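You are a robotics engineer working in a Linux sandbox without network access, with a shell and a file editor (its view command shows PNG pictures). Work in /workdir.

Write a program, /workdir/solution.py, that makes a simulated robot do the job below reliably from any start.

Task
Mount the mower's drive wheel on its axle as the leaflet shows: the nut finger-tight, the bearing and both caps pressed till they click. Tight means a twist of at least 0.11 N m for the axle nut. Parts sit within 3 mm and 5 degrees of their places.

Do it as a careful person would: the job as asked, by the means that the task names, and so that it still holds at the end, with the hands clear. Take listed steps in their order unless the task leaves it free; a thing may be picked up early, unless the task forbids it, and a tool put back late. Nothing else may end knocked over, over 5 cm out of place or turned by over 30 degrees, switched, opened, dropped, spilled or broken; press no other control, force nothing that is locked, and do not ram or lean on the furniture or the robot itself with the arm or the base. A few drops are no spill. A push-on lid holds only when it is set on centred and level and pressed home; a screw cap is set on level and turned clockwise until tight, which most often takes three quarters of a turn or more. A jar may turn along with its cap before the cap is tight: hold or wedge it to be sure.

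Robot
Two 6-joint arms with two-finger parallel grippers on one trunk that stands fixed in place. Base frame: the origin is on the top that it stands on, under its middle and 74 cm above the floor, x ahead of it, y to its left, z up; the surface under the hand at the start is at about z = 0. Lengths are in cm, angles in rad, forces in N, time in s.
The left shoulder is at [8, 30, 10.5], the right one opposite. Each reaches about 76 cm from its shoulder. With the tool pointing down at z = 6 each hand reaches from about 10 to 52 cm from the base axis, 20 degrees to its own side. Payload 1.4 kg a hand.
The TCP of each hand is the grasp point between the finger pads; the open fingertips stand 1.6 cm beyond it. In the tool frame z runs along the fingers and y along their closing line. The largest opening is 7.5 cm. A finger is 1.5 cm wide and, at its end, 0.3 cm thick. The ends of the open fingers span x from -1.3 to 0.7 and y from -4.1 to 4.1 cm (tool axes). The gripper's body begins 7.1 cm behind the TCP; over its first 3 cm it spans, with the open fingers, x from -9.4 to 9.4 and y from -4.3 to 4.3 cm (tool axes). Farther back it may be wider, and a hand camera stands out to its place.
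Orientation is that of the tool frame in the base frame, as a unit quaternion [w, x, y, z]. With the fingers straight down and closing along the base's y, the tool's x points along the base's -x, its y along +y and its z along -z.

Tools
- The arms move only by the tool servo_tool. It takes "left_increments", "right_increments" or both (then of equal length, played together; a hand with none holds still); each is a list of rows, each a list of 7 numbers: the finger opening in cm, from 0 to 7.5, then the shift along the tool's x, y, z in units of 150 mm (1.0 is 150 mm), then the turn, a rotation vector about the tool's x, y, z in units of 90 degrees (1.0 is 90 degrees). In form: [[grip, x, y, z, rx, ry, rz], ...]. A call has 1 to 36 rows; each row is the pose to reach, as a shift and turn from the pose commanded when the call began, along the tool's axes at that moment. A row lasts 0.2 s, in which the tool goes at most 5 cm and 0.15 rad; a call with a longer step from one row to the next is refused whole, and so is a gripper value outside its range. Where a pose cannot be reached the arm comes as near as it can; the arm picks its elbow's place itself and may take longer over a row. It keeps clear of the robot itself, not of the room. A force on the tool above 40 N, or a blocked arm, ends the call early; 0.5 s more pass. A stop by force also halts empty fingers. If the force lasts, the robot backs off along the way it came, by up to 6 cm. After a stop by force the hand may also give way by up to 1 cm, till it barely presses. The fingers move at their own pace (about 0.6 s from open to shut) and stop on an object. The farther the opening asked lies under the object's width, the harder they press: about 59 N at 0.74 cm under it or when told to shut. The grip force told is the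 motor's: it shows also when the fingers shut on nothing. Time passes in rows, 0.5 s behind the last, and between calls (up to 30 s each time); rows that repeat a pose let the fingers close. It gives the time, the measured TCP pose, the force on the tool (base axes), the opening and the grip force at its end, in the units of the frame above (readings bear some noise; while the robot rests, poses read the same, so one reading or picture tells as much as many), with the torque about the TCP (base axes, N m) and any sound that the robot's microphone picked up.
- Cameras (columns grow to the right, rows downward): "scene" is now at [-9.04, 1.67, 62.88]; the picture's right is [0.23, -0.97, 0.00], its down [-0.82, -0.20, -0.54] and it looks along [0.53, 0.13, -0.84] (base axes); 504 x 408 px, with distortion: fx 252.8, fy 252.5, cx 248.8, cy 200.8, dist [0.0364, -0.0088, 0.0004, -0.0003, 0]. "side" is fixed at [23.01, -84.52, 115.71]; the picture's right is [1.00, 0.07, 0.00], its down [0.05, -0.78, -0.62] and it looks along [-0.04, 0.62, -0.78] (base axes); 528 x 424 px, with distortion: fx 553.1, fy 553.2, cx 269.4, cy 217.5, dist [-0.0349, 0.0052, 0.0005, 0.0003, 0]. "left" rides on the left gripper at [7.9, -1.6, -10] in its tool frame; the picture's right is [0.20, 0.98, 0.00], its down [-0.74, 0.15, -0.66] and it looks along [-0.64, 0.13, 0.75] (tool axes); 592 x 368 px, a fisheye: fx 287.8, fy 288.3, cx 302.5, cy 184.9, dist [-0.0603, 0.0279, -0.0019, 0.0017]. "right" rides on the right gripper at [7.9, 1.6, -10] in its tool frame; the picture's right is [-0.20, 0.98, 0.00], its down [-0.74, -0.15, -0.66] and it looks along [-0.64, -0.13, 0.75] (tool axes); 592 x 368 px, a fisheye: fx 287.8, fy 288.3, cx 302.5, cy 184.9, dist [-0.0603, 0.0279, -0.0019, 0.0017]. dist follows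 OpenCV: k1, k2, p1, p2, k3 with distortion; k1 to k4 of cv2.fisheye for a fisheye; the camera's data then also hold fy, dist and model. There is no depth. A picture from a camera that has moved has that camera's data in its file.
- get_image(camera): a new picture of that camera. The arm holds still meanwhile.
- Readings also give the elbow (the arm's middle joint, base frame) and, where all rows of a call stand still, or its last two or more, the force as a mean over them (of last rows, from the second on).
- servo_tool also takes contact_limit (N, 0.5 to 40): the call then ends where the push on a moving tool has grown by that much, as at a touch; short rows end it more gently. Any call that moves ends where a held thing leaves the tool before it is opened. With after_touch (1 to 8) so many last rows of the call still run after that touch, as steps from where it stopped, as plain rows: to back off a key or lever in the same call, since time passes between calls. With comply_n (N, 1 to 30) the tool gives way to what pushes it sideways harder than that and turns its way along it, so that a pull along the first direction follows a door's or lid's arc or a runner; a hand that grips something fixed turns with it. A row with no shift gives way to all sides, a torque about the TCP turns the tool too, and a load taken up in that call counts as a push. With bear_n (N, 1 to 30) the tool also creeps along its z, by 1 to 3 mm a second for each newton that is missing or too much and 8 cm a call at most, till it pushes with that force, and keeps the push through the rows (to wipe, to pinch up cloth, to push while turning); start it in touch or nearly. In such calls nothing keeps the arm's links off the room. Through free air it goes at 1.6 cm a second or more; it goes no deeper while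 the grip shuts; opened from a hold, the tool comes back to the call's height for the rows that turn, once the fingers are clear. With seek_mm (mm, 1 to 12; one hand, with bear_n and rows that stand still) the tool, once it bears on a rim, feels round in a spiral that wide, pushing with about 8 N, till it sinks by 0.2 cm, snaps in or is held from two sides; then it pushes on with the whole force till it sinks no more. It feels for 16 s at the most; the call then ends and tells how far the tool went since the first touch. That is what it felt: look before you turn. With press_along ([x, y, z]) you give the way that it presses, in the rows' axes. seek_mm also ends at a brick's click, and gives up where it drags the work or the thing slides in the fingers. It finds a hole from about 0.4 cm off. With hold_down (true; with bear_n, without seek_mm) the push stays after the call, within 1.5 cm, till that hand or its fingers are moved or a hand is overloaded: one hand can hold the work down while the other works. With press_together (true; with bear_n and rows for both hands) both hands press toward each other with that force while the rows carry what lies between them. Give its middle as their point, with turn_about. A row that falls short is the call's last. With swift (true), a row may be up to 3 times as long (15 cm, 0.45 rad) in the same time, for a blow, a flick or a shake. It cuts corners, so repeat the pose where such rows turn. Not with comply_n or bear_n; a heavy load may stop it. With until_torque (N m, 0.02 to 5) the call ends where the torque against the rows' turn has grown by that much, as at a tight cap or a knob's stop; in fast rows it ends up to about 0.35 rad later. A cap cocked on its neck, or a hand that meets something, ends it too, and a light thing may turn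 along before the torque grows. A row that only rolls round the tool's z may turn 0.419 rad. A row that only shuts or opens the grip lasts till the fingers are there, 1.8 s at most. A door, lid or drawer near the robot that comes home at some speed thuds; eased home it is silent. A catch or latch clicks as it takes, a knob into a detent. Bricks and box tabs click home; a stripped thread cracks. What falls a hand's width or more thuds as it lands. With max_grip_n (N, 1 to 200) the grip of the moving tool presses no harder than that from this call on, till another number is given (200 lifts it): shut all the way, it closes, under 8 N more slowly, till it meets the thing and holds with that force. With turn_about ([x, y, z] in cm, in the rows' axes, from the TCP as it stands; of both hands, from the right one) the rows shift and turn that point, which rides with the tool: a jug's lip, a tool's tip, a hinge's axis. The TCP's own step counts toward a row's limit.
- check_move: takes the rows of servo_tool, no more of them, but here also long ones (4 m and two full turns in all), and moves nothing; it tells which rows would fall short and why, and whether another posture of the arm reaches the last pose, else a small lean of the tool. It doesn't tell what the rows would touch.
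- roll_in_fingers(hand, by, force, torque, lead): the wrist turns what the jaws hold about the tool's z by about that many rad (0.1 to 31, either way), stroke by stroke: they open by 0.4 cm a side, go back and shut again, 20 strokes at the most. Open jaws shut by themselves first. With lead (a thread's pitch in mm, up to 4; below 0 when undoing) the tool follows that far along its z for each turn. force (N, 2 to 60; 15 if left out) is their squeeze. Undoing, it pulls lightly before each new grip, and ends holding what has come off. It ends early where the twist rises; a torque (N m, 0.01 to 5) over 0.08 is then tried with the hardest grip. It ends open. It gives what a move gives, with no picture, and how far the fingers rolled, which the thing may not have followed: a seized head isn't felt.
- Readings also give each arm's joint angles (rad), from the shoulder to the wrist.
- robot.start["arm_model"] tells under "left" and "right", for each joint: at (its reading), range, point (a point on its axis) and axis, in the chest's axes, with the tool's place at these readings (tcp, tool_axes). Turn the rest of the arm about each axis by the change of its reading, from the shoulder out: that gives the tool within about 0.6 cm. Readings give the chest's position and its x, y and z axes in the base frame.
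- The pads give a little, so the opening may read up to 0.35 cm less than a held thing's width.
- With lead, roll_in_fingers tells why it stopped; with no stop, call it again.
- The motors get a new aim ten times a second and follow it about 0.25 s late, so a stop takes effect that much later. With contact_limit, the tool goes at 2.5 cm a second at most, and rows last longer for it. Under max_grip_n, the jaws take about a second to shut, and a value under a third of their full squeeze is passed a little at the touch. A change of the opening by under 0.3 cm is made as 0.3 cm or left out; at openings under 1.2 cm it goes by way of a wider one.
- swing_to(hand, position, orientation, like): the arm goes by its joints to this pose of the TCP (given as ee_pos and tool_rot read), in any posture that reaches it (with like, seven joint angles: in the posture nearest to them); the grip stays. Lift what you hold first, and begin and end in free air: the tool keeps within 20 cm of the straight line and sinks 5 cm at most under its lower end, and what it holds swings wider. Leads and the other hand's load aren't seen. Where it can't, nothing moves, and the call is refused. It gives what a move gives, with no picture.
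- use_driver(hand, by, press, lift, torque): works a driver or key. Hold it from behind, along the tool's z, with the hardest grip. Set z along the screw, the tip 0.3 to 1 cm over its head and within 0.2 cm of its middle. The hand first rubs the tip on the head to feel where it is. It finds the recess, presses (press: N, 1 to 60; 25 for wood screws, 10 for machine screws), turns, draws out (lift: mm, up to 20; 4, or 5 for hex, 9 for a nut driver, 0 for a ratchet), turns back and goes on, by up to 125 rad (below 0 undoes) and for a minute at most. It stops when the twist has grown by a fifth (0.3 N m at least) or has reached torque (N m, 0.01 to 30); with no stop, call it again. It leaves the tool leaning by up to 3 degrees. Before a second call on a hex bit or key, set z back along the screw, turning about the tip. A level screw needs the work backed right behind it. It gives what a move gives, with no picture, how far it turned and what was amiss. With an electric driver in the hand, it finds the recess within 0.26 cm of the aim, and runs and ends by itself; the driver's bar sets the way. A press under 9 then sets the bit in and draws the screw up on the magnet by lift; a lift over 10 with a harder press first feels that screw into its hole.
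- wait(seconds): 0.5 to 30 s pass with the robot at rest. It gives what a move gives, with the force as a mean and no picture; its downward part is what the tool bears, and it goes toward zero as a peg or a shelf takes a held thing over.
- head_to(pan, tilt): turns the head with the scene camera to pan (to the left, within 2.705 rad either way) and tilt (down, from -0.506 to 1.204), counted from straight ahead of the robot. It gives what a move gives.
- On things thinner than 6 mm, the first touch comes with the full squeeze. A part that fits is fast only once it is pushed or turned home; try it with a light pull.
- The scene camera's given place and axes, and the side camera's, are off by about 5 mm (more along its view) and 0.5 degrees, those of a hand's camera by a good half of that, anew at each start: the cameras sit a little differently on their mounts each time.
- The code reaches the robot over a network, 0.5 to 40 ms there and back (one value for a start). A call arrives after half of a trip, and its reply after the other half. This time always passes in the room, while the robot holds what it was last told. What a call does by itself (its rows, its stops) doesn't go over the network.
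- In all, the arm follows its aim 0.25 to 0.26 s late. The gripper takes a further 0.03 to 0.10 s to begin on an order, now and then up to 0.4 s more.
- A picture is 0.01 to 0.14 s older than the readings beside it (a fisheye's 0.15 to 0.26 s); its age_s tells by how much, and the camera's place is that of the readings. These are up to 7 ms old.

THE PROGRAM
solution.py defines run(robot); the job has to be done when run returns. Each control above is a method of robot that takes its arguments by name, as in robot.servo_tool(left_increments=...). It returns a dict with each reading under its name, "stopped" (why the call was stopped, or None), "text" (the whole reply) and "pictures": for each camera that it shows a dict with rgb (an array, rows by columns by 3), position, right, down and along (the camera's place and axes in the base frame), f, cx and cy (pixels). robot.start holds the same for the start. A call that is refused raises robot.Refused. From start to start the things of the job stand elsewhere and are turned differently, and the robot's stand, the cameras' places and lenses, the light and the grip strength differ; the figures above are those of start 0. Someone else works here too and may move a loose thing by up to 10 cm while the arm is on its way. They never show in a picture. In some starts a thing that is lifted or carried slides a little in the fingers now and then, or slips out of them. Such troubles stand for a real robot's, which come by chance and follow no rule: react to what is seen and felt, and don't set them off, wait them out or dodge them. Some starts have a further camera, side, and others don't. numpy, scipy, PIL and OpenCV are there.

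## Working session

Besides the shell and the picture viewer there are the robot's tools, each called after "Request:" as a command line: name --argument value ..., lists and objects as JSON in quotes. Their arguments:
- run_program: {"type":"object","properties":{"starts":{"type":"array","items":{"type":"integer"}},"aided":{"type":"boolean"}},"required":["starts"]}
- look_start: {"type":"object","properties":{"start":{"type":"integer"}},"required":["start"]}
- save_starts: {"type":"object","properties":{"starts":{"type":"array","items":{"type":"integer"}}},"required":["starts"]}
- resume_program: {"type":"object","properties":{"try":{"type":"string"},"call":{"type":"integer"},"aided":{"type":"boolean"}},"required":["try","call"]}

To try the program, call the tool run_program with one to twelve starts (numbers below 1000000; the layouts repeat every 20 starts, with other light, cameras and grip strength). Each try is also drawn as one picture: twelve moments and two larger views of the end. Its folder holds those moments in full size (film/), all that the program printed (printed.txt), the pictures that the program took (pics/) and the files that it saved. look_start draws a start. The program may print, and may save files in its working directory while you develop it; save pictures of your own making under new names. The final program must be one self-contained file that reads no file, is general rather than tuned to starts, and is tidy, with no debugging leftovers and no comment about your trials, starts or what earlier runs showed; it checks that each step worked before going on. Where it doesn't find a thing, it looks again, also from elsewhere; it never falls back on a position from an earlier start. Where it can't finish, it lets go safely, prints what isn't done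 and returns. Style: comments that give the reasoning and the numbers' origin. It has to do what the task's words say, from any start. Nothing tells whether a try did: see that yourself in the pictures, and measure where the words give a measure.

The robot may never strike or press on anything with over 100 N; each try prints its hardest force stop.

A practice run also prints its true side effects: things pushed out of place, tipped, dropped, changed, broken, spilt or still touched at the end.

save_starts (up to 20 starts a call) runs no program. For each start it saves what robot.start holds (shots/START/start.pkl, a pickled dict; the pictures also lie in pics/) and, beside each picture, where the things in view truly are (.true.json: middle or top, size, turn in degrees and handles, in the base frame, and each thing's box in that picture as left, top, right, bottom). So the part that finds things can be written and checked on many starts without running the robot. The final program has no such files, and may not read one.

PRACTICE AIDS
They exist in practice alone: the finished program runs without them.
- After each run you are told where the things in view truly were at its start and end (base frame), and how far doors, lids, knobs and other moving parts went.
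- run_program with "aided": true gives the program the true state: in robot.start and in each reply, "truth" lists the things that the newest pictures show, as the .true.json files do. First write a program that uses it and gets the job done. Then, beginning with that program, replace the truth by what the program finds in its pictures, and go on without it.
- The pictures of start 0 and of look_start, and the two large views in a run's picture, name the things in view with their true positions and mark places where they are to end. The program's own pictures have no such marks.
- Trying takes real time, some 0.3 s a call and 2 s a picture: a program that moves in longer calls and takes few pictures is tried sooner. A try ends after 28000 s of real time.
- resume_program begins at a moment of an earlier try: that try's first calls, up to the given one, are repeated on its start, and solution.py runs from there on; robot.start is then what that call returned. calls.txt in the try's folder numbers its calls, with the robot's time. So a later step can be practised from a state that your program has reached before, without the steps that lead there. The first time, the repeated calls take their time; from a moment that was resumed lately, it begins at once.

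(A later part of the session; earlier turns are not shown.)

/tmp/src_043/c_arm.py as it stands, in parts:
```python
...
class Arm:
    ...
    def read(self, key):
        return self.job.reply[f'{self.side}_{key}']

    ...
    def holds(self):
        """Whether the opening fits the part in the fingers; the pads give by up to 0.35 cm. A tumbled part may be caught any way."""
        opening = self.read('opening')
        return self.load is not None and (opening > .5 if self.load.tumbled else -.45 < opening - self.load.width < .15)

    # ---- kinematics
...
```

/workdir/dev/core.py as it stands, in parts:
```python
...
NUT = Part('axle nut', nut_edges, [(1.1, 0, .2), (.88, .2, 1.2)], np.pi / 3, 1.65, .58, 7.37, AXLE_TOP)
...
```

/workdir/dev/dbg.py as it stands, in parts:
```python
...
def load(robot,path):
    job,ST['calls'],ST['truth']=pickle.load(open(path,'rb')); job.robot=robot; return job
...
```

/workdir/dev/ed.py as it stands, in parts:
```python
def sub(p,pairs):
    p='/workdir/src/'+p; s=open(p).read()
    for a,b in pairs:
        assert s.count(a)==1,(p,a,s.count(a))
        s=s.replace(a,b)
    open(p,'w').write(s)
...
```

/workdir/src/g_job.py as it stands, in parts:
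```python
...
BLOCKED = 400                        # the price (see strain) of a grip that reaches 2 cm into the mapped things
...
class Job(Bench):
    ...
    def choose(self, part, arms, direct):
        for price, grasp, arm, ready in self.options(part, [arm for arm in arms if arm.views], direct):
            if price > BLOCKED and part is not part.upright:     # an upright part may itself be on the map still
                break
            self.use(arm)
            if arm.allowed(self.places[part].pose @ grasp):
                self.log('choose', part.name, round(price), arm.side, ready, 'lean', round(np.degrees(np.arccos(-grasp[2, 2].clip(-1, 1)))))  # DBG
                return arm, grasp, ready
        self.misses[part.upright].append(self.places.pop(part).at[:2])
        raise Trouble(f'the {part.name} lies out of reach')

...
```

```bash
cd /workdir; cat src/f_bench.py
```

```text
# ---------------------------------------------------------------- what is on the bench

LOOSE = np.r_[[1.] * 3, [rad(3)] * 3]            # how far a fit may move a thing that is only roughly known
SURE = np.r_[[.15] * 3, [rad(.4)] * 3]           # ... and one that is known from the calibrated arm
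CONVINCING = .72                                 # likeness in colour that the leaflet's pictures of the parts do not reach
MERIT = 9                                        # see Fit: fallen parts score 12 and more, other things mostly under 6
FITS = .55                                       # share of edges that a true fit has; on bare wood it is 0.2
SEATED = .65                                     # ... on a seat: over 0.7 with the part, under 0.6 without


def outward(arm, bearing, radius, z, turn=np.eye(4)):
    """A tool pose this far out from the arm's foot, with the least lean that reaches it, or None."""
    T = flat(*arm.foot, bearing) @ frame((radius, 0, z)) @ turn @ DOWN
    poses = leaned(T, np.array(bearing), rad(np.arange(0, 60, 4)))
    reached = arm.reach(poses)[1] > .06
    return poses[reached.argmax()] if reached.any() else None


def locate(cam, part, pose, reach, turns=(0,), heights=(0,), give=.3):
    """Fits a part that stands level within `reach` of a pose, turned and raised by about one of these amounts."""
    pose = scan(cam, pose, part.edges(cam.eye(pose)), lattice(reach, max(.07, reach / 30), heights))[1]
    tries = [scan(cam, T, part.edges(cam.eye(T)), lattice(.21, .07)) for T in spun(pose, np.array(turns))]
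    return Fit(cam, part.edges, max(tries, key=lambda t: t[0])[1], np.r_[[give] * 3, rad([.5, .5, 4 if part.repeat else .01])])


def side_hole(cam, pose):
    """The shield's pose, turned so that its hole for the drive shaft lies where the wood shows through; None if it is hidden.

    Ratios of colour tell that even in the hand's shadow: the hole scores over 0.16, the bare disc under 0.05."""
    poses = spun(pose, rad(np.arange(360))) @ flat(SHAFT_X, 0)
    warmth = np.log(cv2.GaussianBlur(cam.rgb, (0, 0), 1) + 4) @ np.float32([1.2, 0, -.8])
    inner, outer = (cam.project(put(poses, points)) for points in (np.r_[ring(.2, .2, 6), ring(.45, .2, 12)], ring(1., .2, 18)))
    score = np.percentile(sample(warmth, inner), 30, 1) - np.percentile(sample(warmth, outer), 70, 1)
    score *= cam.sees(inner).mean(1) > .7
    return poses[score.argmax()] @ flat(-SHAFT_X, 0) if score.max() > .1 else None


class Bench:
    """The robot with what it knows of the bench: the base, the parts and the room to move."""

    def __init__(self, robot):
        self.robot, self.reply = robot, robot.start
        self.clicked = False             # whether the newest push fit is home
        self.arms = [Arm(self, side, robot.start) for side in ('left', 'right')]
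        self.main = self.busy = None     # the arm that mounts; the arm that is not parked
        self.base = None
        self.last_look = None            # the main arm's angles, and the base's pose before its camera then
        self.places, self.mounted = {}, set()                # where the loose parts lie; those that are on their seats
        self.dropped = {}                                    # those that may lie any way up, and near where
        self.sightings = {part: [] for part in PARTS}        # (likeness, place) from all pictures
        self.misses = {part: [] for part in PARTS}           # places where a close look did not find it
        self.overview, self.movables = [], []                # the head's first pictures and the parts in them
        self.clutter = np.zeros(MAP_SHAPE, np.float32)
        self.bare = np.zeros(GRID.shape[:2], bool)           # where wood has been seen

    def call(self, name, **arguments):
        try:
            reply = getattr(self.robot, name)(**arguments)
        except self.robot.Refused as refusal:
            raise Trouble(f'{name} was refused: {refusal}') from None
        if 'left_ee_pos' in reply:
            self.reply = reply
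        self.note(name, arguments, reply)  # DBG
        for sound in re.findall('snap|pop', str(reply.get('heard'))):        # a push fit snaps in and pops out
            self.clicked = sound == 'snap'
        return reply

    def seat(self, part):
        """Where a part belongs. Counting from the last close look takes out the arm's error thereabouts."""
        base = self.main.camera_pose(self.last_look[0]) @ self.last_look[1] if self.last_look else self.base.pose
        return base @ part.place

    def fixtures(self):
        """Bodies of the low, fixed things: the feet of pole and arms, the base and what is mounted on it."""
        bodies = [np.r_[ring(6, 0), ring(5, 2)]] + [box((-4.7, 4.7), (-10.5, 10.5), (0, .5)) + (*arm.foot, 0) for arm in self.arms]
        if self.base:
            bodies += [put(self.base.pose, body) for body in (
                box(BOARD_X, BOARD_Y, (0, BOARD_TOP)), np.r_[ring(.6, 0), ring(.6, AXLE_TOP)],
                ring(.6, SHAFT_TOP) + (SHAFT_X, 0, 0), ring(1.6, BOARD_TOP + 1.6) + (3.4, -11.3, 0))]    # the last: the lever's knob
        return bodies + [body for part in self.mounted for body in part.bodies(self.base.pose @ part.place)]

    def heights(self, arm, without=None, ahead=False):
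        """The height map of all that this arm has to keep clear of: now, or `ahead` when that part's turn has come."""
        other, = (a for a in self.arms if a is not arm)
        bodies = other.bodies()[:3 if other is self.busy else None]                # a busy arm will be parked first
        bodies += [ring(5, 15) + (*arm.foot, 0), box((-16, 0), (-2, 2), [50])]     # the arm's own foot and the pole
        poses = {part: place.pose for part, place in self.places.items() if part is not without}
        if ahead:
            poses.update({part: self.base.pose @ part.place for part in PARTS[:PARTS.index(without.upright)]})
        bodies += [body for part, pose in poses.items() for body in part.bodies(pose)]
        return np.maximum(self.clutter, relief(self.fixtures() + bodies))

    def park(self, arm):
        """Draws an arm in and turns it as far to its own side as the room allows."""
        heights, points = self.heights(arm), hand_points(arm.grip)
        poses = np.array([outward(arm, np.sign(arm.foot[1]) * rad(a), 20, 15) for a in range(75, -1, -15)])
        travel(arm, poses[(overlap(swollen(heights, 3.5), poses, points) + np.arange(6) / 10).argmin()], heights)
        self.busy = None

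    def use(self, arm):
        """Gives one arm the bench: the other stands aside."""
        if self.busy not in (arm, None):
            self.park(self.busy)
        self.busy = arm

    # ---- finding things

    def look_around(self):
        for pan in (0, .8, -.8):
            self.call('head_to', pan=pan, tilt=.95)
            cam = Camera(self.call('get_image', camera='scene')['pictures']['scene'])
            cam.hide(body for arm in self.arms for body in arm.bodies(.7))
            self.record(None, cam)  # DBG
            yield cam

    def look_down(self, arm, at, z, yaw=0.):
        """A picture from the open hand over a place, from this height or as much more as the room demands; None if out of reach."""
        self.use(arm)
        arm.grip, heights = 7.5, self.heights(arm)
        goals = [outward(arm, arm.bearing(at), max(norm(at[:2] - arm.foot), 17), z + rise, flat(0, 0, yaw)) for rise in (0, 3, 6)]
        for margin in (1.5, .25):
            for goal in goals:
                if goal is not None and overlap(swollen(heights, margin), goal, hand_points(7.5)) == 0:
                    travel(arm, goal, heights)
                    return arm.look()

    def look_everywhere(self):
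        """Pictures from ever more places: from the hand as it is, from the head, then from both hands all round."""
        if self.busy:
            yield self.busy.look()
            self.park(self.busy)
        yield from self.look_around()
        for arm in self.arms:
            heights = self.heights(arm)
            for bearing in np.sign(arm.foot[1]) * rad([60, 30, 0, -35, -70, -105]):
                goal = outward(arm, bearing, 20, 16)
                if goal is not None and overlap(swollen(heights, 2), goal, hand_points(7.5)) == 0:
                    self.use(arm)
                    arm.grip = 7.5
                    travel(arm, goal, self.heights(arm))
                    yield arm.look()
        if self.busy:
            self.park(self.busy)
        yield from self.look_around()

    def search(self, cam):
        """Notes whatever looks like a part in a picture."""
        plan = Plan(cam, self.fixtures())
        self.bare |= plan.wood
        for part in PARTS:
            if part not in self.mounted:
                self.sightings[part] += [(likeness, at) for likeness, at in plan.spots(part)
                                         if min(norm(at - arm.foot) for arm in self.arms) < 64]
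        return plan

    def best_guess(self, part):
        """The likeliest sighting; one that another part fits better or that was tried in vain counts less."""
        def worth(likeness, at):
            if part in self.dropped and self.clutter[cells(at)]:         # that was there before the part fell
                likeness *= .2
            rivals = {other for other in PARTS if other is not part and other not in self.mounted
                      for l, p in self.sightings[other] if l > likeness and norm(p - at) < 1.5}
            taken = any(norm(self.places[other].at[:2] - at) < 2 for other in rivals if other in self.places)
            return likeness * (.5 if taken else .8 if rivals else 1) * .5 ** sum(norm(p - at) < 2 for p in self.misses[part])
        return max(((worth(*s), s[1]) for s in self.sightings[part]), key=lambda s: s[0], default=(0, None))

    def unmap(self, *parts):
        """Takes parts off the map of clutter, as they are known by their places."""
        self.movables += [body for part in parts for body in part.bodies(self.places[part].pose, 1.)]
        self.clutter = map_clutter(self.overview, self.fixtures() + self.movables)

    def find(self, part):
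        """Settles on a place for a part. A weak sighting will do only after a look from everywhere."""
        if part in self.places:
            return
        pictures = self.look_everywhere()
        while self.best_guess(part)[0] < CONVINCING and (cam := next(pictures, None)):
            self.search(cam)
        worth, at = self.best_guess(part)
        if worth < .05:
            raise Trouble(f'the {part.name} is nowhere to be seen')
        self.log('believe', part.name, np.round(at, 1), round(worth, 2))  # DBG
        self.places[part] = Place(*at)
        if worth > CONVINCING:           # else it may be something taller, and stays on the map until it is seen close up
            self.unmap(part)

    def make_out_near(self, cams, part, at):
        """The fits of a dropped part near a place, or None. What another part or the axle explains does not count."""
        others = [place.at[:2] for place in self.places.values()] + [self.base.at[:2]] * (part in (GEAR, BEARING))
        supports = relief(self.fixtures() + [body for other, place in self.places.items() for body in other.bodies(place.pose)])
        ways = [make_out(cams, part, spot, supports) for spot in (likely_spots(cams, part, at, supports) if part in TUMBLING else [at])]
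        for w in ways: self.log('  candidate', np.round(w[0].pose[:3, 3], 1), round(merit(w), 1), np.round([f.share for f in w], 2))  # DBG
        return max((fits for fits in ways if merit(fits) > MERIT and all(norm(fits[0].pose[:2, 3] - p) > 1.5 for p in others)),
                   key=merit, default=None)

    def take_stock(self):
        guesses = {part: self.best_guess(part) for part in PARTS if part not in self.places}
        found = {part: Place(*at) for part, (worth, at) in guesses.items() if worth > CONVINCING}
        self.log('believe', {p.name: (np.round(g[1], 1).tolist(), round(float(g[0]), 2)) for p, g in guesses.items() if p in found})  # DBG
        self.places.update(found)
        self.unmap(*found)

    def survey(self):
        """Maps the bench with the arms in two postures, finds the base, and calibrates both arms on it."""
        self.overview, views = [self.search(cam) for cam in self.look_around()], []
        self.take_stock()
        for arm in self.arms:            # each arm hides its own corner from the head, so it looks there before it parks
            side = np.sign(arm.foot[1])
            self.use(arm)
            travel(arm, outward(arm, side * rad(-15), 20, 16, flat(0, 0, side * rad(70))), self.heights(arm))
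            views.append((arm, arm.look()))
            self.search(views[-1][1])
            self.take_stock()
            self.park(arm)
        self.overview += [self.search(cam) for cam in self.look_around()]
        for cam in chain([self.overview[i].cam for i in (3, 4, 5, 0, 1, 2)], self.look_everywhere()):
            fit = Plan(cam).board()
            if fit and fit.share > .7 and fit.seen > .7:
                break
        else:
            raise Trouble('the base with the axle is nowhere to be seen')
        self.show(cam, 'board', fit)  # DBG
        # From here on all places are counted as this picture has them.
        self.base = Place(*fit.pose[:2, 3], yaw_of(fit.pose), spread=(.05, .05, rad(1), .01))
        self.take_stock()
        other, self.main = sorted(self.arms, key=lambda arm: -norm(arm.foot - self.base.at[:2]))
        views += self.measure_arm(other, Place(*self.base.at, spread=self.base.spread))
        views += self.measure_arm(self.main, self.base)
        # With the base masked out and the arms calibrated, all pictures are gone through once more.
        self.sightings, self.places, self.movables = {part: [] for part in PARTS}, {}, []
        self.overview = [self.search(plan.cam) for plan in self.overview]
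        for arm, cam in views:
            self.search(arm.placed(cam))
        self.take_stock()

    # ---- close looks

    def measure_arm(self, arm, base):
        """Looks at the base from several sides to learn how the arm differs from its readings; gives the pictures."""
        self.use(arm)
        heights, cams, axle = self.heights(arm), [], base.pose[:3, 3]
        distance = norm(axle[:2] - arm.foot)
        for back, aside, z, yaw, lean, tip in ((0, 0, 15, 0, 0, 0), (5, 0, 20, 0, 25, 0), (0, 5, 14, -20, 0, 12),
                                               (0, 0, 13.5, -70, 0, 0), (10, 0, 12, 0, 0, 0), (0, 0, 13.5, 70, 0, 0)):
            turn = frame((0, aside, 0), rad([-tip, -lean, 0])) @ flat(0, 0, rad(yaw) * (1 if distance < 42 else .5))
            goal = outward(arm, arm.bearing(axle), max(min(distance, 38) - back, 17), z, turn)
            if goal is None or overlap(swollen(heights, 1.5), goal, hand_points(7.5)) > 0:
                continue
            travel(arm, goal, heights)
            cam = arm.look()
            cams.append(cam)
            wide = not arm.views
            # An error of place shifts the base along the bench, one of angle (up to 9 degrees at first) across the view.
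            view = axle - cam.pose[:3, 3]
            across = lattice(.16 if wide else .05, .007) @ np.linalg.svd(view[None])[2][::-1] * norm(view)
            shifts = np.r_[lattice(5. if wide else 1.6, .2), across]
            tries = [scan(cam, base.pose @ flat(0, 0, yaw), base_edges(cam.eye(base.pose)), shifts, 2)
                     for yaw in rad([-9, -6, -3, 0, 3, 6, 9] if wide else [-1.5, 1.5])]
            fit = Fit(cam, base_edges, max(tries, key=lambda t: t[0])[1], LOOSE, (8, 6, 4, 3, 2, 1.5))
            self.show(cam, 'base', fit)  # DBG
            if fit.share > .68 and fit.seen > .4:
                arm.learn(cam, fit, base)
                self.see_fingers(arm, cam)
                arm.calibrate()
        if arm is self.main and not arm.views:
            raise Trouble('the hand camera does not make out the base')
        return [(arm, cam) for cam in cams]

    def see_fingers(self, arm, cam):
        """The fingers' outline tells how the camera really sits on its mount."""
        cam.hidden[:] = 0
        model = finger_edges(cam.opening)
        start = scan(cam, cam.tool, model, lattice(.7, .05, (-.5, -.25, 0, .25, .5)))[1]
        fit = Fit(cam, lambda eye: model, start, np.r_[[.3] * 3, [rad(.1)] * 3])
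        self.show(cam, 'fingers', fit)  # DBG
        if fit.share > .65:
            arm.learn(cam, fit, None)

    def sight(self, arm, cam, part):
        """Checks that a loose part lies under the hand and measures it anew; tells whether its turn was made out."""
        heights = np.arange(-.8, 1.3, .4) if part.radius > 5 else [0]          # a wide part shows an error of height, too
        fit = locate(cam, part, self.places[part].pose, 2.3 + part.radius / 4, np.arange(0, part.repeat + .01, rad(5)), heights)
        self.confirm(cam, part, fit)
        if part is SHIELD:
            pose = side_hole(cam, fit.pose)
            if pose is None:
                return False
            fit = locate(cam, part, pose, .07)
            self.show(cam, 'turned', fit)  # DBG
        place = self.places[part] = Place(*fit.pose[:2, 3], yaw_of(fit.pose))
        if self.clutter[cells(place.at)]:
            self.unmap(part)
        arm.learn(cam, fit, place)
        arm.calibrate()
        return True

    def refine(self, arm, cam, part):
        """Corrects a part's place by one more picture. A fallen part's model is rough, so it may miss in one."""
        fit = locate(cam, part, self.places[part].pose, .5 if part is part.upright else .9)
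        if part is part.upright:
            self.confirm(cam, part, fit)
        else: self.show(cam, part.name, fit)  # DBG
        if fit.share > FITS:
            arm.learn(cam, fit, self.places[part])
            arm.calibrate()

    def confirm(self, cam, part, fit):
        self.show(cam, part.name, fit)  # DBG
        if fit.share < FITS or fit.seen < .4:
            self.misses[part].append(self.places.pop(part).at[:2])
            self.search(cam)
            raise Trouble(f'the {part.name} is not where it was seen')

    def see_load(self, arm, cam, sideways=.05):
        """Where the part really sits in the fingers: it may have slid, most likely downward."""
        part, pose = arm.load, cam.tool @ arm.hold
        if not arm.holds:
            raise Trouble(f"the {part.name} is not gripped: the opening is {arm.read('opening')} cm")
        spread = np.r_[sideways, sideways, .15, rad([1, 1, 3 if part.repeat else .01])]
        slid = scan(cam, pose, part.edges(cam.eye(pose)), np.outer(np.arange(-.8, .2, .04), UP))[1]
        fit = max((Fit(cam, part.edges, start, spread) for start in (pose, slid)), key=lambda fit: fit.share)
        if part is SHIELD:               # it may have turned as well; a side hole that shows is worth over 10 in merit
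            turned = max((Fit(cam, part.edges, T, spread) for T in spun(fit.pose, rad([-15, -10, -5, 5, 10, 15]))), key=lambda fit: fit.merit)
            fit = turned if turned.merit > fit.merit + 7 else fit
        self.log('  load moved', np.round(twist(inv(pose) @ fit.pose) * [1, 1, 1, 57.3, 57.3, 57.3], 2), 'opening', cam.opening)  # DBG
        self.show(cam, 'held ' + part.name, fit)  # DBG
        if fit.share > .4:
            arm.hold = inv(cam.tool) @ fit.pose

    def see_assembly(self, cam, doubtful=None):
        """Learns from a picture how the base (or the wheel that covers it) really stands before the main hand."""
        arm = self.main
        if arm.load:
            cam.hide(arm.load.bodies(cam.tool @ arm.hold, .1))
        place, edges, above = np.eye(4), base_edges, PARTS
        if WHEEL in self.mounted and WHEEL is not doubtful:
            place, edges, above = WHEEL.place, WHEEL.edges, [BEARING, NUT, HUB_CAP]
            cam.hide([put(self.base.pose, np.r_[ring(.7, AXLE_TOP - 2), ring(.7, AXLE_TOP)])])
        cam.hide(body for part in above if part in self.mounted for body in part.bodies(self.seat(part), .15))
        fit = Fit(cam, edges, self.base.pose @ place, SURE, (6, 4, 3, 2, 1.5))
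        self.log('  seat moved', np.round(twist(inv(self.base.pose @ place) @ fit.pose) * [1, 1, 1, 57.3, 57.3, 57.3], 2), fit.agree.sum())  # DBG
        self.show(cam, 'seat', fit)  # DBG
        if fit.share > .5 and fit.agree.sum() > 25:
            self.last_look = cam.angles, inv(cam.pose) @ fit.pose @ inv(place)
```

```bash
cd /workdir; cat src/b_things.py src/e_finding.py
```

```text
# ---------------------------------------------------------------- the things of the job
# All sizes were measured from pictures of the parts. Each thing's frame stands on its underside,
# on its axis; the base's x runs from the axle to the drive shaft.

BOARD_TOP = 1.8
ARM_TOP = BOARD_TOP + .48            # the red arm that carries axle and shaft
AXLE_TOP = BOARD_TOP + 6.72
THREAD = 1.22                        # its length; under it the axle is thicker
SHAFT_TOP = BOARD_TOP + 2.59
SHAFT_X = 5.0
BOARD_X, BOARD_Y = (-3.994, 8.354), (-12.948, 9.382)


def base_edges(eye):
    (x0, x1), (y0, y1), z, shaft = BOARD_X, BOARD_Y, BOARD_TOP, (SHAFT_X, 0)
    rows = [edge((x0, y0, z), (x0, y1, z), (-1, 0, 0), LIGHT, 30), edge((x1, y0, z), (x1, y1, z), (1, 0, 0), LIGHT, 30),
            edge((x0, y0, z), (x1, y0, z), (0, -1, 0), LIGHT, 16), edge((x0, y1, z), (x1, y1, z), (0, 1, 0), LIGHT, 16),
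            arc(2.0, ARM_TOP, RED, 20, np.pi, np.pi / 2), arc(2.4, ARM_TOP, RED, 20, 0, np.pi / 2, shaft),
            flanks(.6, ARM_TOP + .5, AXLE_TOP - 1.6, eye, ANY, 8), axle_tip_edges(eye),
            flanks(.58, ARM_TOP + .3, SHAFT_TOP - .3, eye, ANY, 5, shaft)]
    rows += [arc(.394, z + .07, (-1, 0, .6), 12, at=(x, y)) for x in (-2.91, 7.27) for y in (-11.87, 8.304)]
    # The lever's detent holes lie on a circle round the shaft.
    rows += [arc(.323, z, DARK, 12, at=(SHAFT_X + 8.6 * np.cos(a), 8.6 * np.sin(a)))
             for a in rad([-73.9, -83.9, -111.9, -121.9, -131.9])]
    return np.concatenate(rows)


def axle_tip_edges(eye):
    return np.concatenate([arc(.4, AXLE_TOP, ANY, 16), flanks(.5, AXLE_TOP - .9, AXLE_TOP - .3, eye, ANY, 3)])


def shield_edges(eye):
    return np.concatenate([arc(7.2, .2, GREY + DARK, 60), arc(.665, .2, LIGHT - GREY, 16, at=(SHAFT_X, 0)),
                           arc(.652, 1.59, DARK, 14), near(1.21, 1.59, eye, LIGHT, 16), near(1.21, .2, eye, DARK, 16)])


def gear_edges(eye):
    rows = [arc(.6, 1.4, DARK, 16)]
    for a in np.arange(13) * 2 * np.pi / 13:
        out, side = np.array([np.cos(a), np.sin(a), 0]), np.array([-np.sin(a), np.cos(a), 0])
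        rows += [edge(1.15 * out + s * .192 * side + 1.4 * UP, 1.45 * out + s * .125 * side + 1.4 * UP, s * side, ANY, 2)
                 for s in (-1, 1)]
        rows.append(arc(1.5, 1.4, ANY, 1, a))
    return np.concatenate(rows)


def pinion_cap_edges(eye):
    return np.concatenate([far(.935, .87, eye, ORANGE, 16), near(.935, 0, eye, ORANGE, 16, 1.4),
                           flanks(.935, .2, .7, eye, ORANGE, 3)])


def wheel_edges(eye):
    return np.concatenate([arc(7.272, 4.1, LIGHT, 48), far(6.848, 4.07, eye, DARK, 30, 2.), arc(2.095, 4.27, ANY, 24),
                           arc(1.44, 4.28, DARK, 20), far(.642, 3.38, eye, DARK, 10, 1.5), near(2.49, 3.31, eye, ANY, 12),
                           near(2.54, 2.86, eye, ANY, 12), near(2.108, 3.39, eye, ANY, 12)])


def bearing_edges(eye):
    """The black seal counts most, as the steel rim hardly shows against the wheel's hub."""
    return np.concatenate([far(1.61, 1.14, eye, ANY, 18, 1.7), near(1.61, 1.08, eye, ANY, 12), arc(1.194, 1.2, DARK, 40),
                           arc(.86, 1.2, LIGHT, 30), arc(.64, 1.2, ANY, 16), near(1.39, 0, eye, ANY, 10, 1.)])


def nut_edges(eye):
    rows = [arc(.535, 1.2, ANY, 14), near(1.12, .15, eye, BRASS, 16, 1.7)]
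    for a in np.arange(6) * np.pi / 3:
        out, side = np.array([np.cos(a), np.sin(a), 0]), np.array([-np.sin(a), np.cos(a), 0])
        middle = .848 * out + 1.15 * UP
        rows.append(edge(middle - .39 * side, middle + .39 * side, out, ANY, 3))
    return np.concatenate(rows)


def hub_cap_edges(eye):
    return np.concatenate([far(2.495, 2.66, eye, RED, 24), near(2.495, 0, eye, RED, 24, 1.4),
                           flanks(2.495, .4, 2.2, eye, RED, 8)])


class Part:
    def __init__(self, name, edges, shape, repeat, width, tips, seat, entry, x=0.):
        self.name, self.edges = name, edges
        self.upright, self.tumbled, self.slant = self, False, np.eye(4)      # see Fallen
        self.shape = shape                   # stacked cylinders: (radius, from z, to z)
        self.repeat = repeat                 # turn after which it looks the same (0: round)
        self.width, self.tips = width, tips  # width where it is gripped, height of the fingertips there
        self.opening = min(7.5, width + 2.2)
        self.seat = seat                     # height of its underside when mounted
        self.place = frame((x, 0, seat))     # ... and its pose on the base
        self.entry = entry - seat            # how far over its seat it begins to slide on
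        self.radius, self.height = max(s[0] for s in shape), max(s[2] for s in shape)
        self.clearance = self.height - tips + .7                             # how far up from the grip the fingertips clear it

    def bodies(self, T, margin=0.):
        return [put(T, np.r_[ring(r + margin, z0, 24), ring(r + margin, z1, 24)]) for r, z0, z1 in self.shape]


class Wheel(Part):
    def bodies(self, T, margin=0.):
        """Its face lies 1.5 cm under hub and rim. The rim comes in pieces, as bodies are convex."""
        inner, outer = ring(6.8, 4.4 + margin, 24), ring(9.9 + margin, 4.4 + margin, 24)
        rim = [np.r_[inner[[i - 1, i]], outer[[i - 1, i]], outer[[i - 1, i]] * (1, 1, 0)] for i in range(24)]
        return super().bodies(T, margin) + [put(T, piece) for piece in rim]


SHIELD = Part('dust shield', shield_edges, [(7.2, 0, .2), (1.21, .2, 1.6)], 2 * np.pi, 2.42, .45, ARM_TOP, AXLE_TOP)
GEAR = Part('pinion gear', gear_edges, [(1.5, 0, 1.4)], 2 * np.pi / 13, 2.6, .35, 2.58, SHAFT_TOP, SHAFT_X)
PINION_CAP = Part('pinion cap', pinion_cap_edges, [(.95, 0, 1.)], 0, 1.9, .25, 4.0, SHAFT_TOP, SHAFT_X)
WHEEL = Wheel('drive wheel', wheel_edges, [(9.9, 0, 2.86), (2.55, 2.86, 3.35), (2.1, 3.35, 4.4)], 0, 4.2, 3.68, 2.7, AXLE_TOP - 1.17)
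BEARING = Part('wheel bearing', bearing_edges, [(1.39, 0, 1.), (1.6, 1., 1.2)], 0, 3.1, .6, 6.1, AXLE_TOP)
NUT = Part('axle nut', nut_edges, [(1.1, 0, .2), (.88, .2, 1.2)], np.pi / 3, 1.65, .58, 7.37, AXLE_TOP)
HUB_CAP = Part('hub cap', hub_cap_edges, [(2.5, 0, 2.9)], 0, 5.0, 1.2, 6.1, 6.97)
PARTS = [SHIELD, GEAR, PINION_CAP, WHEEL, BEARING, NUT, HUB_CAP]      # in the leaflet's order
PUSH_FITS = [PINION_CAP, BEARING, HUB_CAP]

# ---------------------------------------------------------------- the gripper (tool frame)

TIP = 1.55                           # the fingertips stand this far beyond the TCP
# Cuts through a finger: z, least x, greatest x, thickness outward from its pad.
FINGER_CUTS = [(TIP, -.6, .65, .3), (-1.3, -3.3, .65, .8), (-3.6, -5.6, .7, 1.75), (-6.5, -9.6, .7, 3.9)]
FINGER_COLOUR = np.array([-1., -.1, .4])


def finger_edges(opening):
    rows = []
    for s in (-1, 1):
        def at(x, y, z):
            return x, s * (opening / 2 + y), z
        rows += [edge(at(.6, .295, 1.3), at(.6, .634, -.6), (0, s, 0), FINGER_COLOUR, 10),
                 edge(at(.6, .788, -1.3), at(.6, 1.742, -3.6), (0, s, 0), FINGER_COLOUR, 12),
                 edge(at(-.65, -.042, 1.3), at(-3.4, .113, -1.5), (0, -s, 0), FINGER_COLOUR, 14),
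                 edge(at(.5, 0, TIP), at(-.3, 0, TIP), (0, -s, 0), FINGER_COLOUR, 5),
                 edge(at(.6, .06, 1.512), at(.6, .2, 1.512), UP, FINGER_COLOUR, 3)]
    return np.concatenate(rows)


def slab(cut0, cut1, step):
    """Points on the sides of a body between two rectangles (z, x0, x1, y0, y1)."""
    points = []
    for z, x0, x1, y0, y1 in np.linspace(cut0, cut1, 2 + int(abs(cut1[0] - cut0[0]) / step)):
        xs, ys = (np.linspace(a, b, 2 + int(abs(b - a) / step)) for a, b in ((x0, x1), (y0, y1)))
        points += [(x, y, z) for x in xs for y in (y0, y1)] + [(x, y, z) for x in (x0, x1) for y in ys[1:-1]]
    return np.array(points)


def finger_bodies(opening, margin=0.):
    bodies = []
    for s in (-1, 1):
        cuts = [(z + margin, x0 - margin, x1 + margin, s * (opening / 2 - margin), s * (opening / 2 + y + margin))
                for z, x0, x1, y in FINGER_CUTS]
        bodies += [slab(a, b, 1.1) for a, b in zip(cuts, cuts[1:])]
    return bodies


PALM = slab((-7., -9.6, 1., -5.5, 5.5), (-10., -9.6, 1., -5.5, 5.5), 2.5)
WRIST = np.r_[slab((-7.1, 1., 9.4, -4.3, 4.3), (-10., 1., 9.4, -4.3, 4.3), 3.1),      # with the camera
              slab((-14., -8.4, 0., -4., 4.), (-24., -8.4, 0., -4., 4.), 5.1)]


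# ---------------------------------------------------------------- finding things by their colour

STEP = 2 * CELL
GRID = np.stack(np.meshgrid(*(c + STEP * np.arange(n // 2) for c, n in zip(MAP_CORNER, MAP_SHAPE)), 0., indexing='ij'), -1)[:, :, 0]
# Each part's mean colour against the wood (see Plan), and how far that varies with view and gloss.
COLOURS = {SHIELD: ((-.21, -.20, -.45), (.04, .04, .15)), GEAR: ((-.17, -.15, -.3), (.05, .05, .25)),
           PINION_CAP: ((.3, .52, .25), (.13, .22, .22)), WHEEL: ((-.22, -.19, .53), (.05, .05, .22)),
           BEARING: ((-.17, -.14, .12), (.04, .04, .24)), NUT: ((0., .48, -.14), (.06, .17, .3)),
           HUB_CAP: ((1.05, -.21, -.15), (.25, .08, .4))}


def ramp(value, zero, one):
    return np.clip((value - zero) / (one - zero), 0, 1)


def mean_over(values, weights, inner, outer):
    """Weighted mean over a ring (radii in cm) round each cell, and the share of the ring that had weight."""
    a = STEP * np.arange(-int(outer / STEP) - 1, int(outer / STEP) + 2)
    r = np.hypot(a, a[:, None])
    kernel = ramp(r, outer + STEP / 2, outer - STEP / 2) * (ramp(r, inner - STEP / 2, inner + STEP / 2) if inner else 1)
    kernel, weights = np.float32(kernel / kernel.sum()), np.float32(weights)
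    share = cv2.filter2D(weights, -1, kernel)
    return cv2.filter2D(values * weights[..., None], -1, kernel) / np.maximum(share, .02)[..., None], share


def peaks(values, apart):
    return values >= cv2.dilate(np.float32(values), np.ones((2 * int(apart / STEP) + 1,) * 2)) - 1e-6


class Plan:
    """A picture laid flat on the bench.

    Colours are logarithms (red over green, green over blue, brightness) counted from those of the
    bare wood, which makes them independent of the light and of the camera's colour cast."""

    def __init__(self, cam, known=()):
        self.cam, self.eye = cam, cam.pose[:3, 3]
        light = np.log(cv2.GaussianBlur(cam.rgb, (0, 0), 1.2 if cam.fisheye else .6) + 4)
        tones = np.dstack([light[..., 0] - light[..., 1], light[..., 1] - light[..., 2], light.mean(-1)])
        uv = cam.project(GRID)
        self.seen = cam.sees(uv) & (norm(GRID - self.eye, axis=-1) < 2.6 * self.eye[2])
        self.seen &= sample(cam.cover(known), uv, cv2.INTER_NEAREST) == 0
        # The wood is the reddest large surface before the robot.
        ahead = sample(tones, uv)[self.seen & (norm(GRID - (10, 0, 0), axis=-1) < 62) & (GRID[..., 0] > -10)]
        if len(ahead):
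            tones -= np.median(ahead[ahead[:, 0] > np.percentile(ahead[:, 0], 90) - .15], axis=0)
        self.tones = sample(tones, uv)
        # Grey things and walls lie 0.2 under the wood in red; the pegboard is 0.2 yellower.
        red, yellow, _ = cv2.split(cv2.GaussianBlur(tones, (0, 0), 1.))
        pegboard = cv2.GaussianBlur((yellow - red).clip(-.2, .25), (0, 0), 2.5) > .105
        self.wood_pixels = np.uint8((red > -.125) & (red < .2) & (np.abs(yellow - red) < .2) & ~pegboard)
        self.wood = self.seen & (sample(self.wood_pixels, uv, cv2.INTER_NEAREST) > 0)

    def beneath(self, cell, height):
        """The place (x, y) of something this high that covers a cell."""
        return (self.eye + (cell - self.eye) * (1 - height / self.eye[2]))[..., :2]

    def spots(self, part):
        """Patches of the part's size and colour with wood round them, as (likeness, place)."""
        colour, give = np.array(COLOURS[part])
        height = part.height * (1 if part is WHEEL else .6)      # the wheel shows by its light top
        radius = part.radius / (1 - height / self.eye[2])
        inside, visible = mean_over(self.tones, self.seen, 0, .8 * radius)
        clear = radius + .6 * part.height + .5
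        around, wood = mean_over(self.tones, self.wood, clear, clear + 2)
        wood += .75 * (1 - mean_over(self.tones, self.seen, clear, clear + 2)[1])    # what is hidden may be wood
        seen, wanted = (inside - around) / give, colour / give
        strength = seen @ wanted / (wanted @ wanted)
        likeness = ramp(wood, .5, .97) * ramp(visible, .3, .85) * ramp(strength, .3, .6)
        likeness *= np.exp(-((seen - wanted) ** 2).sum(-1) / 10)
        found = peaks(strength * (likeness > .03), part.radius + 1) & (likeness > .03)
        spots = zip(likeness[found], self.beneath(GRID[found], height))
        return [self.wheel(*spot) if part is WHEEL else spot for spot in spots]

    def wheel(self, likeness, at):
        """The wheel seldom has bare wood all round it, so its edges decide: they score over 50, those of other things under 40."""
        pose = scan(self.cam, flat(*at), WHEEL.edges(self.cam.eye(flat(*at))), lattice(4.5, .3), 2)[1]
        fit = Fit(self.cam, WHEEL.edges, pose, np.r_[.5, .5, .3, rad([1, 1, .01])])
        return (np.tanh(fit.merit / 55), fit.pose[:2, 3]) if fit.merit > 40 else (likeness / 2, at)

    def board(self):
        """The best fit of the base round the reddest patches: one of them is its arm."""
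        red = mean_over(self.tones * self.seen[..., None], np.ones_like(self.seen), 0, 4.5)[0][..., 0]
        found = peaks(red, 5) & (red > .1)
        tries = []
        for middle in self.beneath(GRID[found][np.argsort(-red[found])[:4]], ARM_TOP):
            for yaw in rad(np.arange(0, 360, 4)):
                T = flat(*middle, yaw) @ flat(-SHAFT_X / 2, 0)
                tries.append(scan(self.cam, T, base_edges(self.cam.eye(T)), lattice(1.6, .4)))
        if tries:
            return Fit(self.cam, base_edges, max(tries, key=lambda t: t[0])[1], np.r_[1, 1, .01, rad([.05, .05, 3])], (3, 2, 1.5))


def map_clutter(plans, bodies):
    """How high the things on and round the bench may be, leaving out these known bodies.

    A ray that ends on wood met nothing on its way, so whatever stands on a cell ends under the
    lowest such ray. What is out of sight is taken to be free over a cell, and for a whole cell to
    be like the nearest one in sight."""
    levels = np.array([0, 1, 2, 3.5, 5, 7, 9, 12, 15, 19, 24, 30, 38, 50])
    seen, free = np.zeros((2, len(levels) - 1) + GRID.shape[:2], bool)
    for plan in plans:
        # Small patches of wood colour are pictures on a leaflet or glints on a can.
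        _, labels, sizes, _ = cv2.connectedComponentsWithStats(cv2.morphologyEx(plan.wood_pixels, cv2.MORPH_OPEN, np.ones((4, 4))))
        bare = np.uint8((labels > 0) & (sizes[labels, cv2.CC_STAT_AREA] > 500)) | plan.cam.cover(bodies)
        for k, z in enumerate(levels[:-1]):
            uv = plan.cam.project(GRID + z * UP)
            sees = plan.cam.sees(uv)
            seen[k] |= sees
            free[k] |= sees & (sample(bare, uv, cv2.INTER_NEAREST) > 0)
    heights = levels[np.logical_and.accumulate(seen & ~free).sum(0)]
    heights = heights[tuple(distance_transform_edt(~seen[0], return_distances=False, return_indices=True))]
    heights = cv2.morphologyEx(np.float32(heights), cv2.MORPH_OPEN, np.ones((2, 2)))       # drops specks of grain
    return heights.repeat(2, 0).repeat(2, 1)


# ---------------------------------------------------------------- parts that have fallen

# The small parts can tumble. For each: the colour of its outline, and its two ends as radius, height and
# radius of the dark middle.
TUMBLING = {GEAR: (ANY, (1.42, 0, .6), (1.42, 1.4, .6)), PINION_CAP: (ORANGE, (.92, 0, .64), (.92, .87, 0)),
            BEARING: (ANY, (1.39, 0, 1.19), (1.6, 1.17, 1.19)), NUT: (BRASS, (1.1, 0, .53), (.88, 1.17, .53)),
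            HUB_CAP: (RED, (2.48, 0, 2.17), (2.48, 2.68, 0))}
TILTS = (0, 27, 55, 82, 102, 127, 153, 180)      # degrees: on an end, leaning on something, or on the side, which may slope
LEANS = rad(np.arange(-38, 47, 4))       # how far the hand can tip over the bench before palm or camera touch it


def tumbled_edges(part, eye):
    """A small part from any side: its outline, and the rim and hole of the end that shows."""
    colour, *ends = TUMBLING[part]
    rows = [flanks(min(ends)[0], .2 * part.height, .75 * part.height, eye, colour, 6)]
    for (radius, z, hole), way in zip(ends, (-1, 1)):
        shows = way * (eye[2] - z) / norm(eye)
        rows.append(near(radius, z, eye, ANY if shows > .1 else colour, 14))
        if shows > .1:
            rows.append(far(radius, z, eye, colour, 14))
        if shows > .2 and hole:
            rows.append(arc(hole, z, DARK, 14))
    return np.concatenate(rows)


def grounded(part, pose):
    """The shift that sets a part at this pose down on the bench."""
    return frame(-np.concatenate(part.bodies(pose))[:, 2].min() * UP)


def ways_to_lie(part, step):
    """Each way (edge model, pose) for a part to lie on the origin, turned in steps of so many degrees."""
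    for tilt in TILTS if part in TUMBLING else (0, 9, 18, 28):           # the wide ones can only lean
        # A cap shows its underside only by the hole, so the rest of the model must be the same either way up.
        edges = partial(tumbled_edges, part) if tilt > 45 or part in (PINION_CAP, HUB_CAP) else part.edges
        for yaw in np.arange(0, 360, step if 45 < tilt < 135 else 45 if tilt % 180 else 100 if part.repeat else 360):
            T = flat(0, 0, rad(yaw)) @ frame(turn=(0, rad(tilt), 0)) @ frame(-part.height / 2 * UP)
            yield edges, grounded(part, T) @ T


def bedded(cams, part, edges, T, spots, supports):
    """These spots, each raised until a part that lies there in this way rests on something; and how well its edges show there."""
    points = np.concatenate(part.bodies(T, -.2))[::2]
    spots = np.c_[spots[:, :2], (supports[cells(points + spots[:, None])] - points[:, 2]).max(1)]
    middle = frame(spots[len(spots) // 2]) @ T
    return spots, sum(strengths(cam, middle, edges(cam.eye(middle)), spots - spots[len(spots) // 2], 1.5) for cam in cams)


def likely_spots(cams, part, at, supports):
    """The few points within 10 cm of a place where a small part's outline shows best."""
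    spots = lattice(10, .2) + at
    score = np.max([bedded(cams, part, *way, spots, supports)[1] for way in ways_to_lie(part, 30)], 0)
    best = peaks(score.reshape(101, 101), 5).ravel()
    return spots[best][np.argsort(-score[best])[:4]]


def make_out(cams, part, at, supports):
    """Tries every way for a part to lie near a point; gives the fits of the one that the pictures bear out best."""
    ways = []
    for edges, T in ways_to_lie(part, 15):
        if part in TUMBLING:
            spots, score = bedded(cams, part, edges, T, lattice(1., .1) + at, supports)
            start, shifts, blur = frame(spots[score.argmax()]) @ T, lattice(.6, .1), 1.2
        else:
            start, shifts, blur = flat(*at[:2]) @ T, lattice(6, .3, [0, 1.2, 2.4, 3.6]), 3
        ways.append([Fit(cam, edges, scan(cam, start, edges(cam.eye(start)), shifts, blur)[1], np.r_[[.2] * 3, rad([6, 6, 6])],
                         (4 * blur, 3 * blur, 2 * blur, 2, 1.5)) for cam in cams])
    return max(ways, key=merit)


def merit(fits):
    return np.mean([fit.merit for fit in fits])


class Fallen(Part):
    """A part as it lies after a fall. Its frame is level, on the bench under the grip, with x toward the part's top."""

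    def __init__(self, part, pose):
        points, grip = np.concatenate(part.bodies(pose)), put(pose, (part.tips + .3) * UP[None])[0]
        low, high, tumbled = points[:, 2].min(), points[:, 2].max(), pose[2, 2] < .7
        self.rests = Place(*grip[:2], np.arctan2(pose[1, 2], pose[0, 2]), spread=(1., 1., .2, .5))
        self.lie = inv(self.rests.pose) @ pose
        super().__init__('fallen ' + part.name, self.lying_edges, [(norm(points[:, :2] - grip[:2], axis=1).max(), low, high)], .2,
                         2. if part is NUT else part.width,      # the nut may be caught anywhere from its flats to its flange
                         max(low + .3, grip[2] - 1) if tumbled else grip[2] - .3, part.seat, 0)
        self.upright, self.tumbled, self.place = part, tumbled, part.place @ inv(self.lie)
        if not tumbled:                  # one that only leans is gripped along its own axis
            self.slant = self.lie @ frame((part.tips - self.tips) * UP)

    def lying_edges(self, eye):
        eye = put(inv(self.lie), eye[None])[0]
        model = tumbled_edges(self.upright, eye) if self.tumbled else self.upright.edges(eye)
        return np.c_[put(self.lie, model[:, :3]), model[:, 3:6] @ self.lie[:3, :3].T, model[:, 6:9] @ self.lie[:3, :3].T, model[:, 9:]]

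    def tilts(self, holds):
        """How far it is from upright when the hand that holds it so takes each of the LEANS."""
        return np.arccos(((holds @ self.lie)[..., :3, 2] @ grasp_pose(0, 0, LEANS)[:, 2, :3].T).clip(-1, 1))

    def righted(self, hold):
        """The held part and its hold anew, with the hand tipped so that it comes nearest to upright."""
        if not self.tumbled:
            return self.upright, hold @ self.lie
        tool = grasp_pose(0, 0, LEANS[self.tilts(hold).argmin()])
        tool = grounded(self.upright, tool @ hold @ self.lie) @ tool
        load = Fallen(self.upright, tool @ hold @ self.lie)
        return load, inv(tool) @ load.rests.pose
```

```bash
cd /workdir; cat dev/ed.py; grep -n "choose\|out of reach" runs/045_start5/log.txt | head -30; cat src/a_geometry.py | head -80
```

```text
def sub(p,pairs):
    p='/workdir/src/'+p; s=open(p).read()
    for a,b in pairs:
        assert s.count(a)==1,(p,a,s.count(a))
        s=s.replace(a,b)
    open(p,'w').write(s)
def between(p,a,b,new):
    p='/workdir/src/'+p; s=open(p).read(); assert s.count(a)==1,(a,s.count(a)); i=s.index(a); j=s.index(b,i+1) if b else len(s)
    open(p,'w').write(s[:i]+new+s[j:])
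74:[47 106s] choose axle nut 12 right False lean 8
84:[56 128s] choose dust shield 9 left True lean 8
91:[62 141s] choose dust shield 17 left True lean 8
114:[85 201s] choose dust shield 10 left True lean 8
119:[89 210s] choose dust shield 17 left True lean 8
162:[125 262s] choose pinion gear 10 right False lean 0
166:[128 267s] choose pinion gear 10 right False lean 0
186:[150 300s] choose pinion gear 4 left True lean 0
190:[154 308s] choose pinion gear 4 left True lean 0
227:[180 345s] choose pinion cap 22 right False lean 32
231:[184 352s] choose pinion cap 24 right False lean 32
251:[209 391s] choose pinion cap 4 left True lean 0
255:[213 398s] choose pinion cap 4 left True lean 0
295:[242 433s] choose drive wheel 6 left True lean 8
299:[245 437s] choose drive wheel 6 left True lean 8
333:[269 473s] choose fallen drive wheel 8 left True lean 35
374:[298 533s] choose wheel bearing 14 right False lean 0
378:[302 540s] choose wheel bearing 14 right False lean 0
398:[322 571s] choose wheel bearing 9 left True lean 16
402:[326 578s] choose wheel bearing 9 left True lean 16
439:[350 614s] TROUBLE wheel bearing the fallen wheel bearing lies out of reach
464:[362 663s] TROUBLE wheel bearing the fallen wheel bearing lies out of reach
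489:[374 713s] TROUBLE wheel bearing the fallen wheel bearing lies out of reach
514:[386 763s] TROUBLE wheel bearing the fallen wheel bearing lies out of reach
539:[398 812s] TROUBLE wheel bearing the fallen wheel bearing lies out of reach
564:[413 898s] choose fallen wheel bearing 359 right False lean 48
599:[451 992s] choose wheel bearing 7 left True lean 16
603:[455 1000s] choose wheel bearing 7 left True lean 16
649:[491 1048s] choose axle nut 7 left True lean 0
653:[494 1051s] choose axle nut 7 left True lean 0
"""Mounts the mower's drive wheel as the leaflet shows.

The order is: dust shield, pinion gear, pinion cap, wheel, bearing, axle nut, hub cap.

The head camera finds the base and the parts by their colour and maps what else stands on the
bench. The arms' readings are millimetres and degrees off, so each arm is first calibrated on the
base with its own camera, and every grip and every seat is then measured close up by fitting an
edge model of the part to the picture. The arm nearer to the axle mounts; the other one hands over
what lies out of its reach by way of the bench. A step counts as done only when the part is seen on
its seat and, where it should, has clicked or come tight; otherwise it is taken up again.
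"""
import re
from functools import partial
from itertools import chain

import cv2
import numpy as np
from scipy.ndimage import distance_transform_edt
from scipy.optimize import least_squares
from scipy.spatial.transform import Rotation

# ---------------------------------------------------------------- poses (4 x 4 matrices, cm)

UP = np.array([0., 0., 1.])
inv = np.linalg.inv
norm = np.linalg.norm
rad = np.radians


class Trouble(Exception):
    """A step did not work; the text says what was seen."""


def frame(shift=(0, 0, 0), turn=(0, 0, 0)):
    """Pose from a shift and a rotation vector; both may be stacked."""
    shift, turn = np.broadcast_arrays(np.asarray(shift, float), np.asarray(turn, float))
    T = np.zeros(shift.shape[:-1] + (4, 4))
    T[..., :3, :3] = Rotation.from_rotvec(turn.reshape(-1, 3).copy()).as_matrix().reshape(shift.shape + (3,))
    T[..., :3, 3] = shift
    T[..., 3, 3] = 1
    return T


def twist(T):
    """Shift and rotation vector of a pose: the inverse of frame()."""
    turn = Rotation.from_matrix(T[..., :3, :3].reshape(-1, 3, 3)).as_rotvec()
    return np.concatenate([T[..., :3, 3], turn.reshape(T.shape[:-2] + (3,))], -1)


def nudge(x):
    return frame(x[..., :3], x[..., 3:])


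def put(T, points):
    """Points carried by a pose (or by each of a stack of poses)."""
    return points @ T[..., :3, :3].swapaxes(-1, -2) + T[..., None, :3, 3]


def flat(x, y, yaw=0., z=0.):
    return frame((x, y, z), yaw * UP)


def raised(T, height):
    return frame(np.multiply.outer(height, UP)) @ T


def spun(T, angles):
    return T @ frame(turn=np.multiply.outer(angles, UP))


def yaw_of(T):
    return np.arctan2(T[..., 1, 0], T[..., 0, 0])


def wrap(angle):
    return (angle + np.pi) % (2 * np.pi) - np.pi


def ring(radius, z, count=16):
    a = np.arange(count) * 2 * np.pi / count
```

```bash
cd /workdir; python3 - <<'E'
import sys; sys.path.insert(0,'dev')
from ed import *
sub('c_arm.py',[('''        """Whether the opening fits the part in the fingers; the pads give by up to 0.35 cm. A tumbled part may be caught any way."""
        opening = self.read('opening')
        return self.load is not None and (opening > .5 if self.load.tumbled else -.45 < opening - self.load.width < .15)
''','''        """Whether the opening fits the part in the fingers; the pads give by up to 0.35 cm. A tumbled part may be caught any way."""
        opening, more = self.read('opening'), .3 if self.load is NUT else .15       # the nut is wider across its corners
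        return self.load is not None and (opening > .5 if self.load.tumbled else -.45 < opening - self.load.width < more)
''')])
sub('g_job.py',[('''            if price > BLOCKED and part is not part.upright:     # an upright part may itself be on the map still
                break
''','''            # An upright part may itself be on the map still. For a fallen one each vain look allows 0.5 cm more.
            if part is not part.upright and price > BLOCKED * (1 + len(self.misses[part.upright]) / 4):
                break
''')])
E
python3 build.py final; python3 -c "import ast;ast.parse(open('solution.py').read())"; wc solution.py; grep -n "DBG\|\.log(\|\.show(\|\.note(\|\.record(\|\.save(" solution.py; awk 'length>140' solution.py | wc -l; awk '{print length}' solution.py | sort -n | tail -3
```

```text
 1881 12728 98636 solution.py
848:        light = np.log(cv2.GaussianBlur(cam.rgb, (0, 0), 1.2 if cam.fisheye else .6) + 4)
1065:    warmth = np.log(cv2.GaussianBlur(cam.rgb, (0, 0), 1) + 4) @ np.float32([1.2, 0, -.8])
1
135
136
142
```

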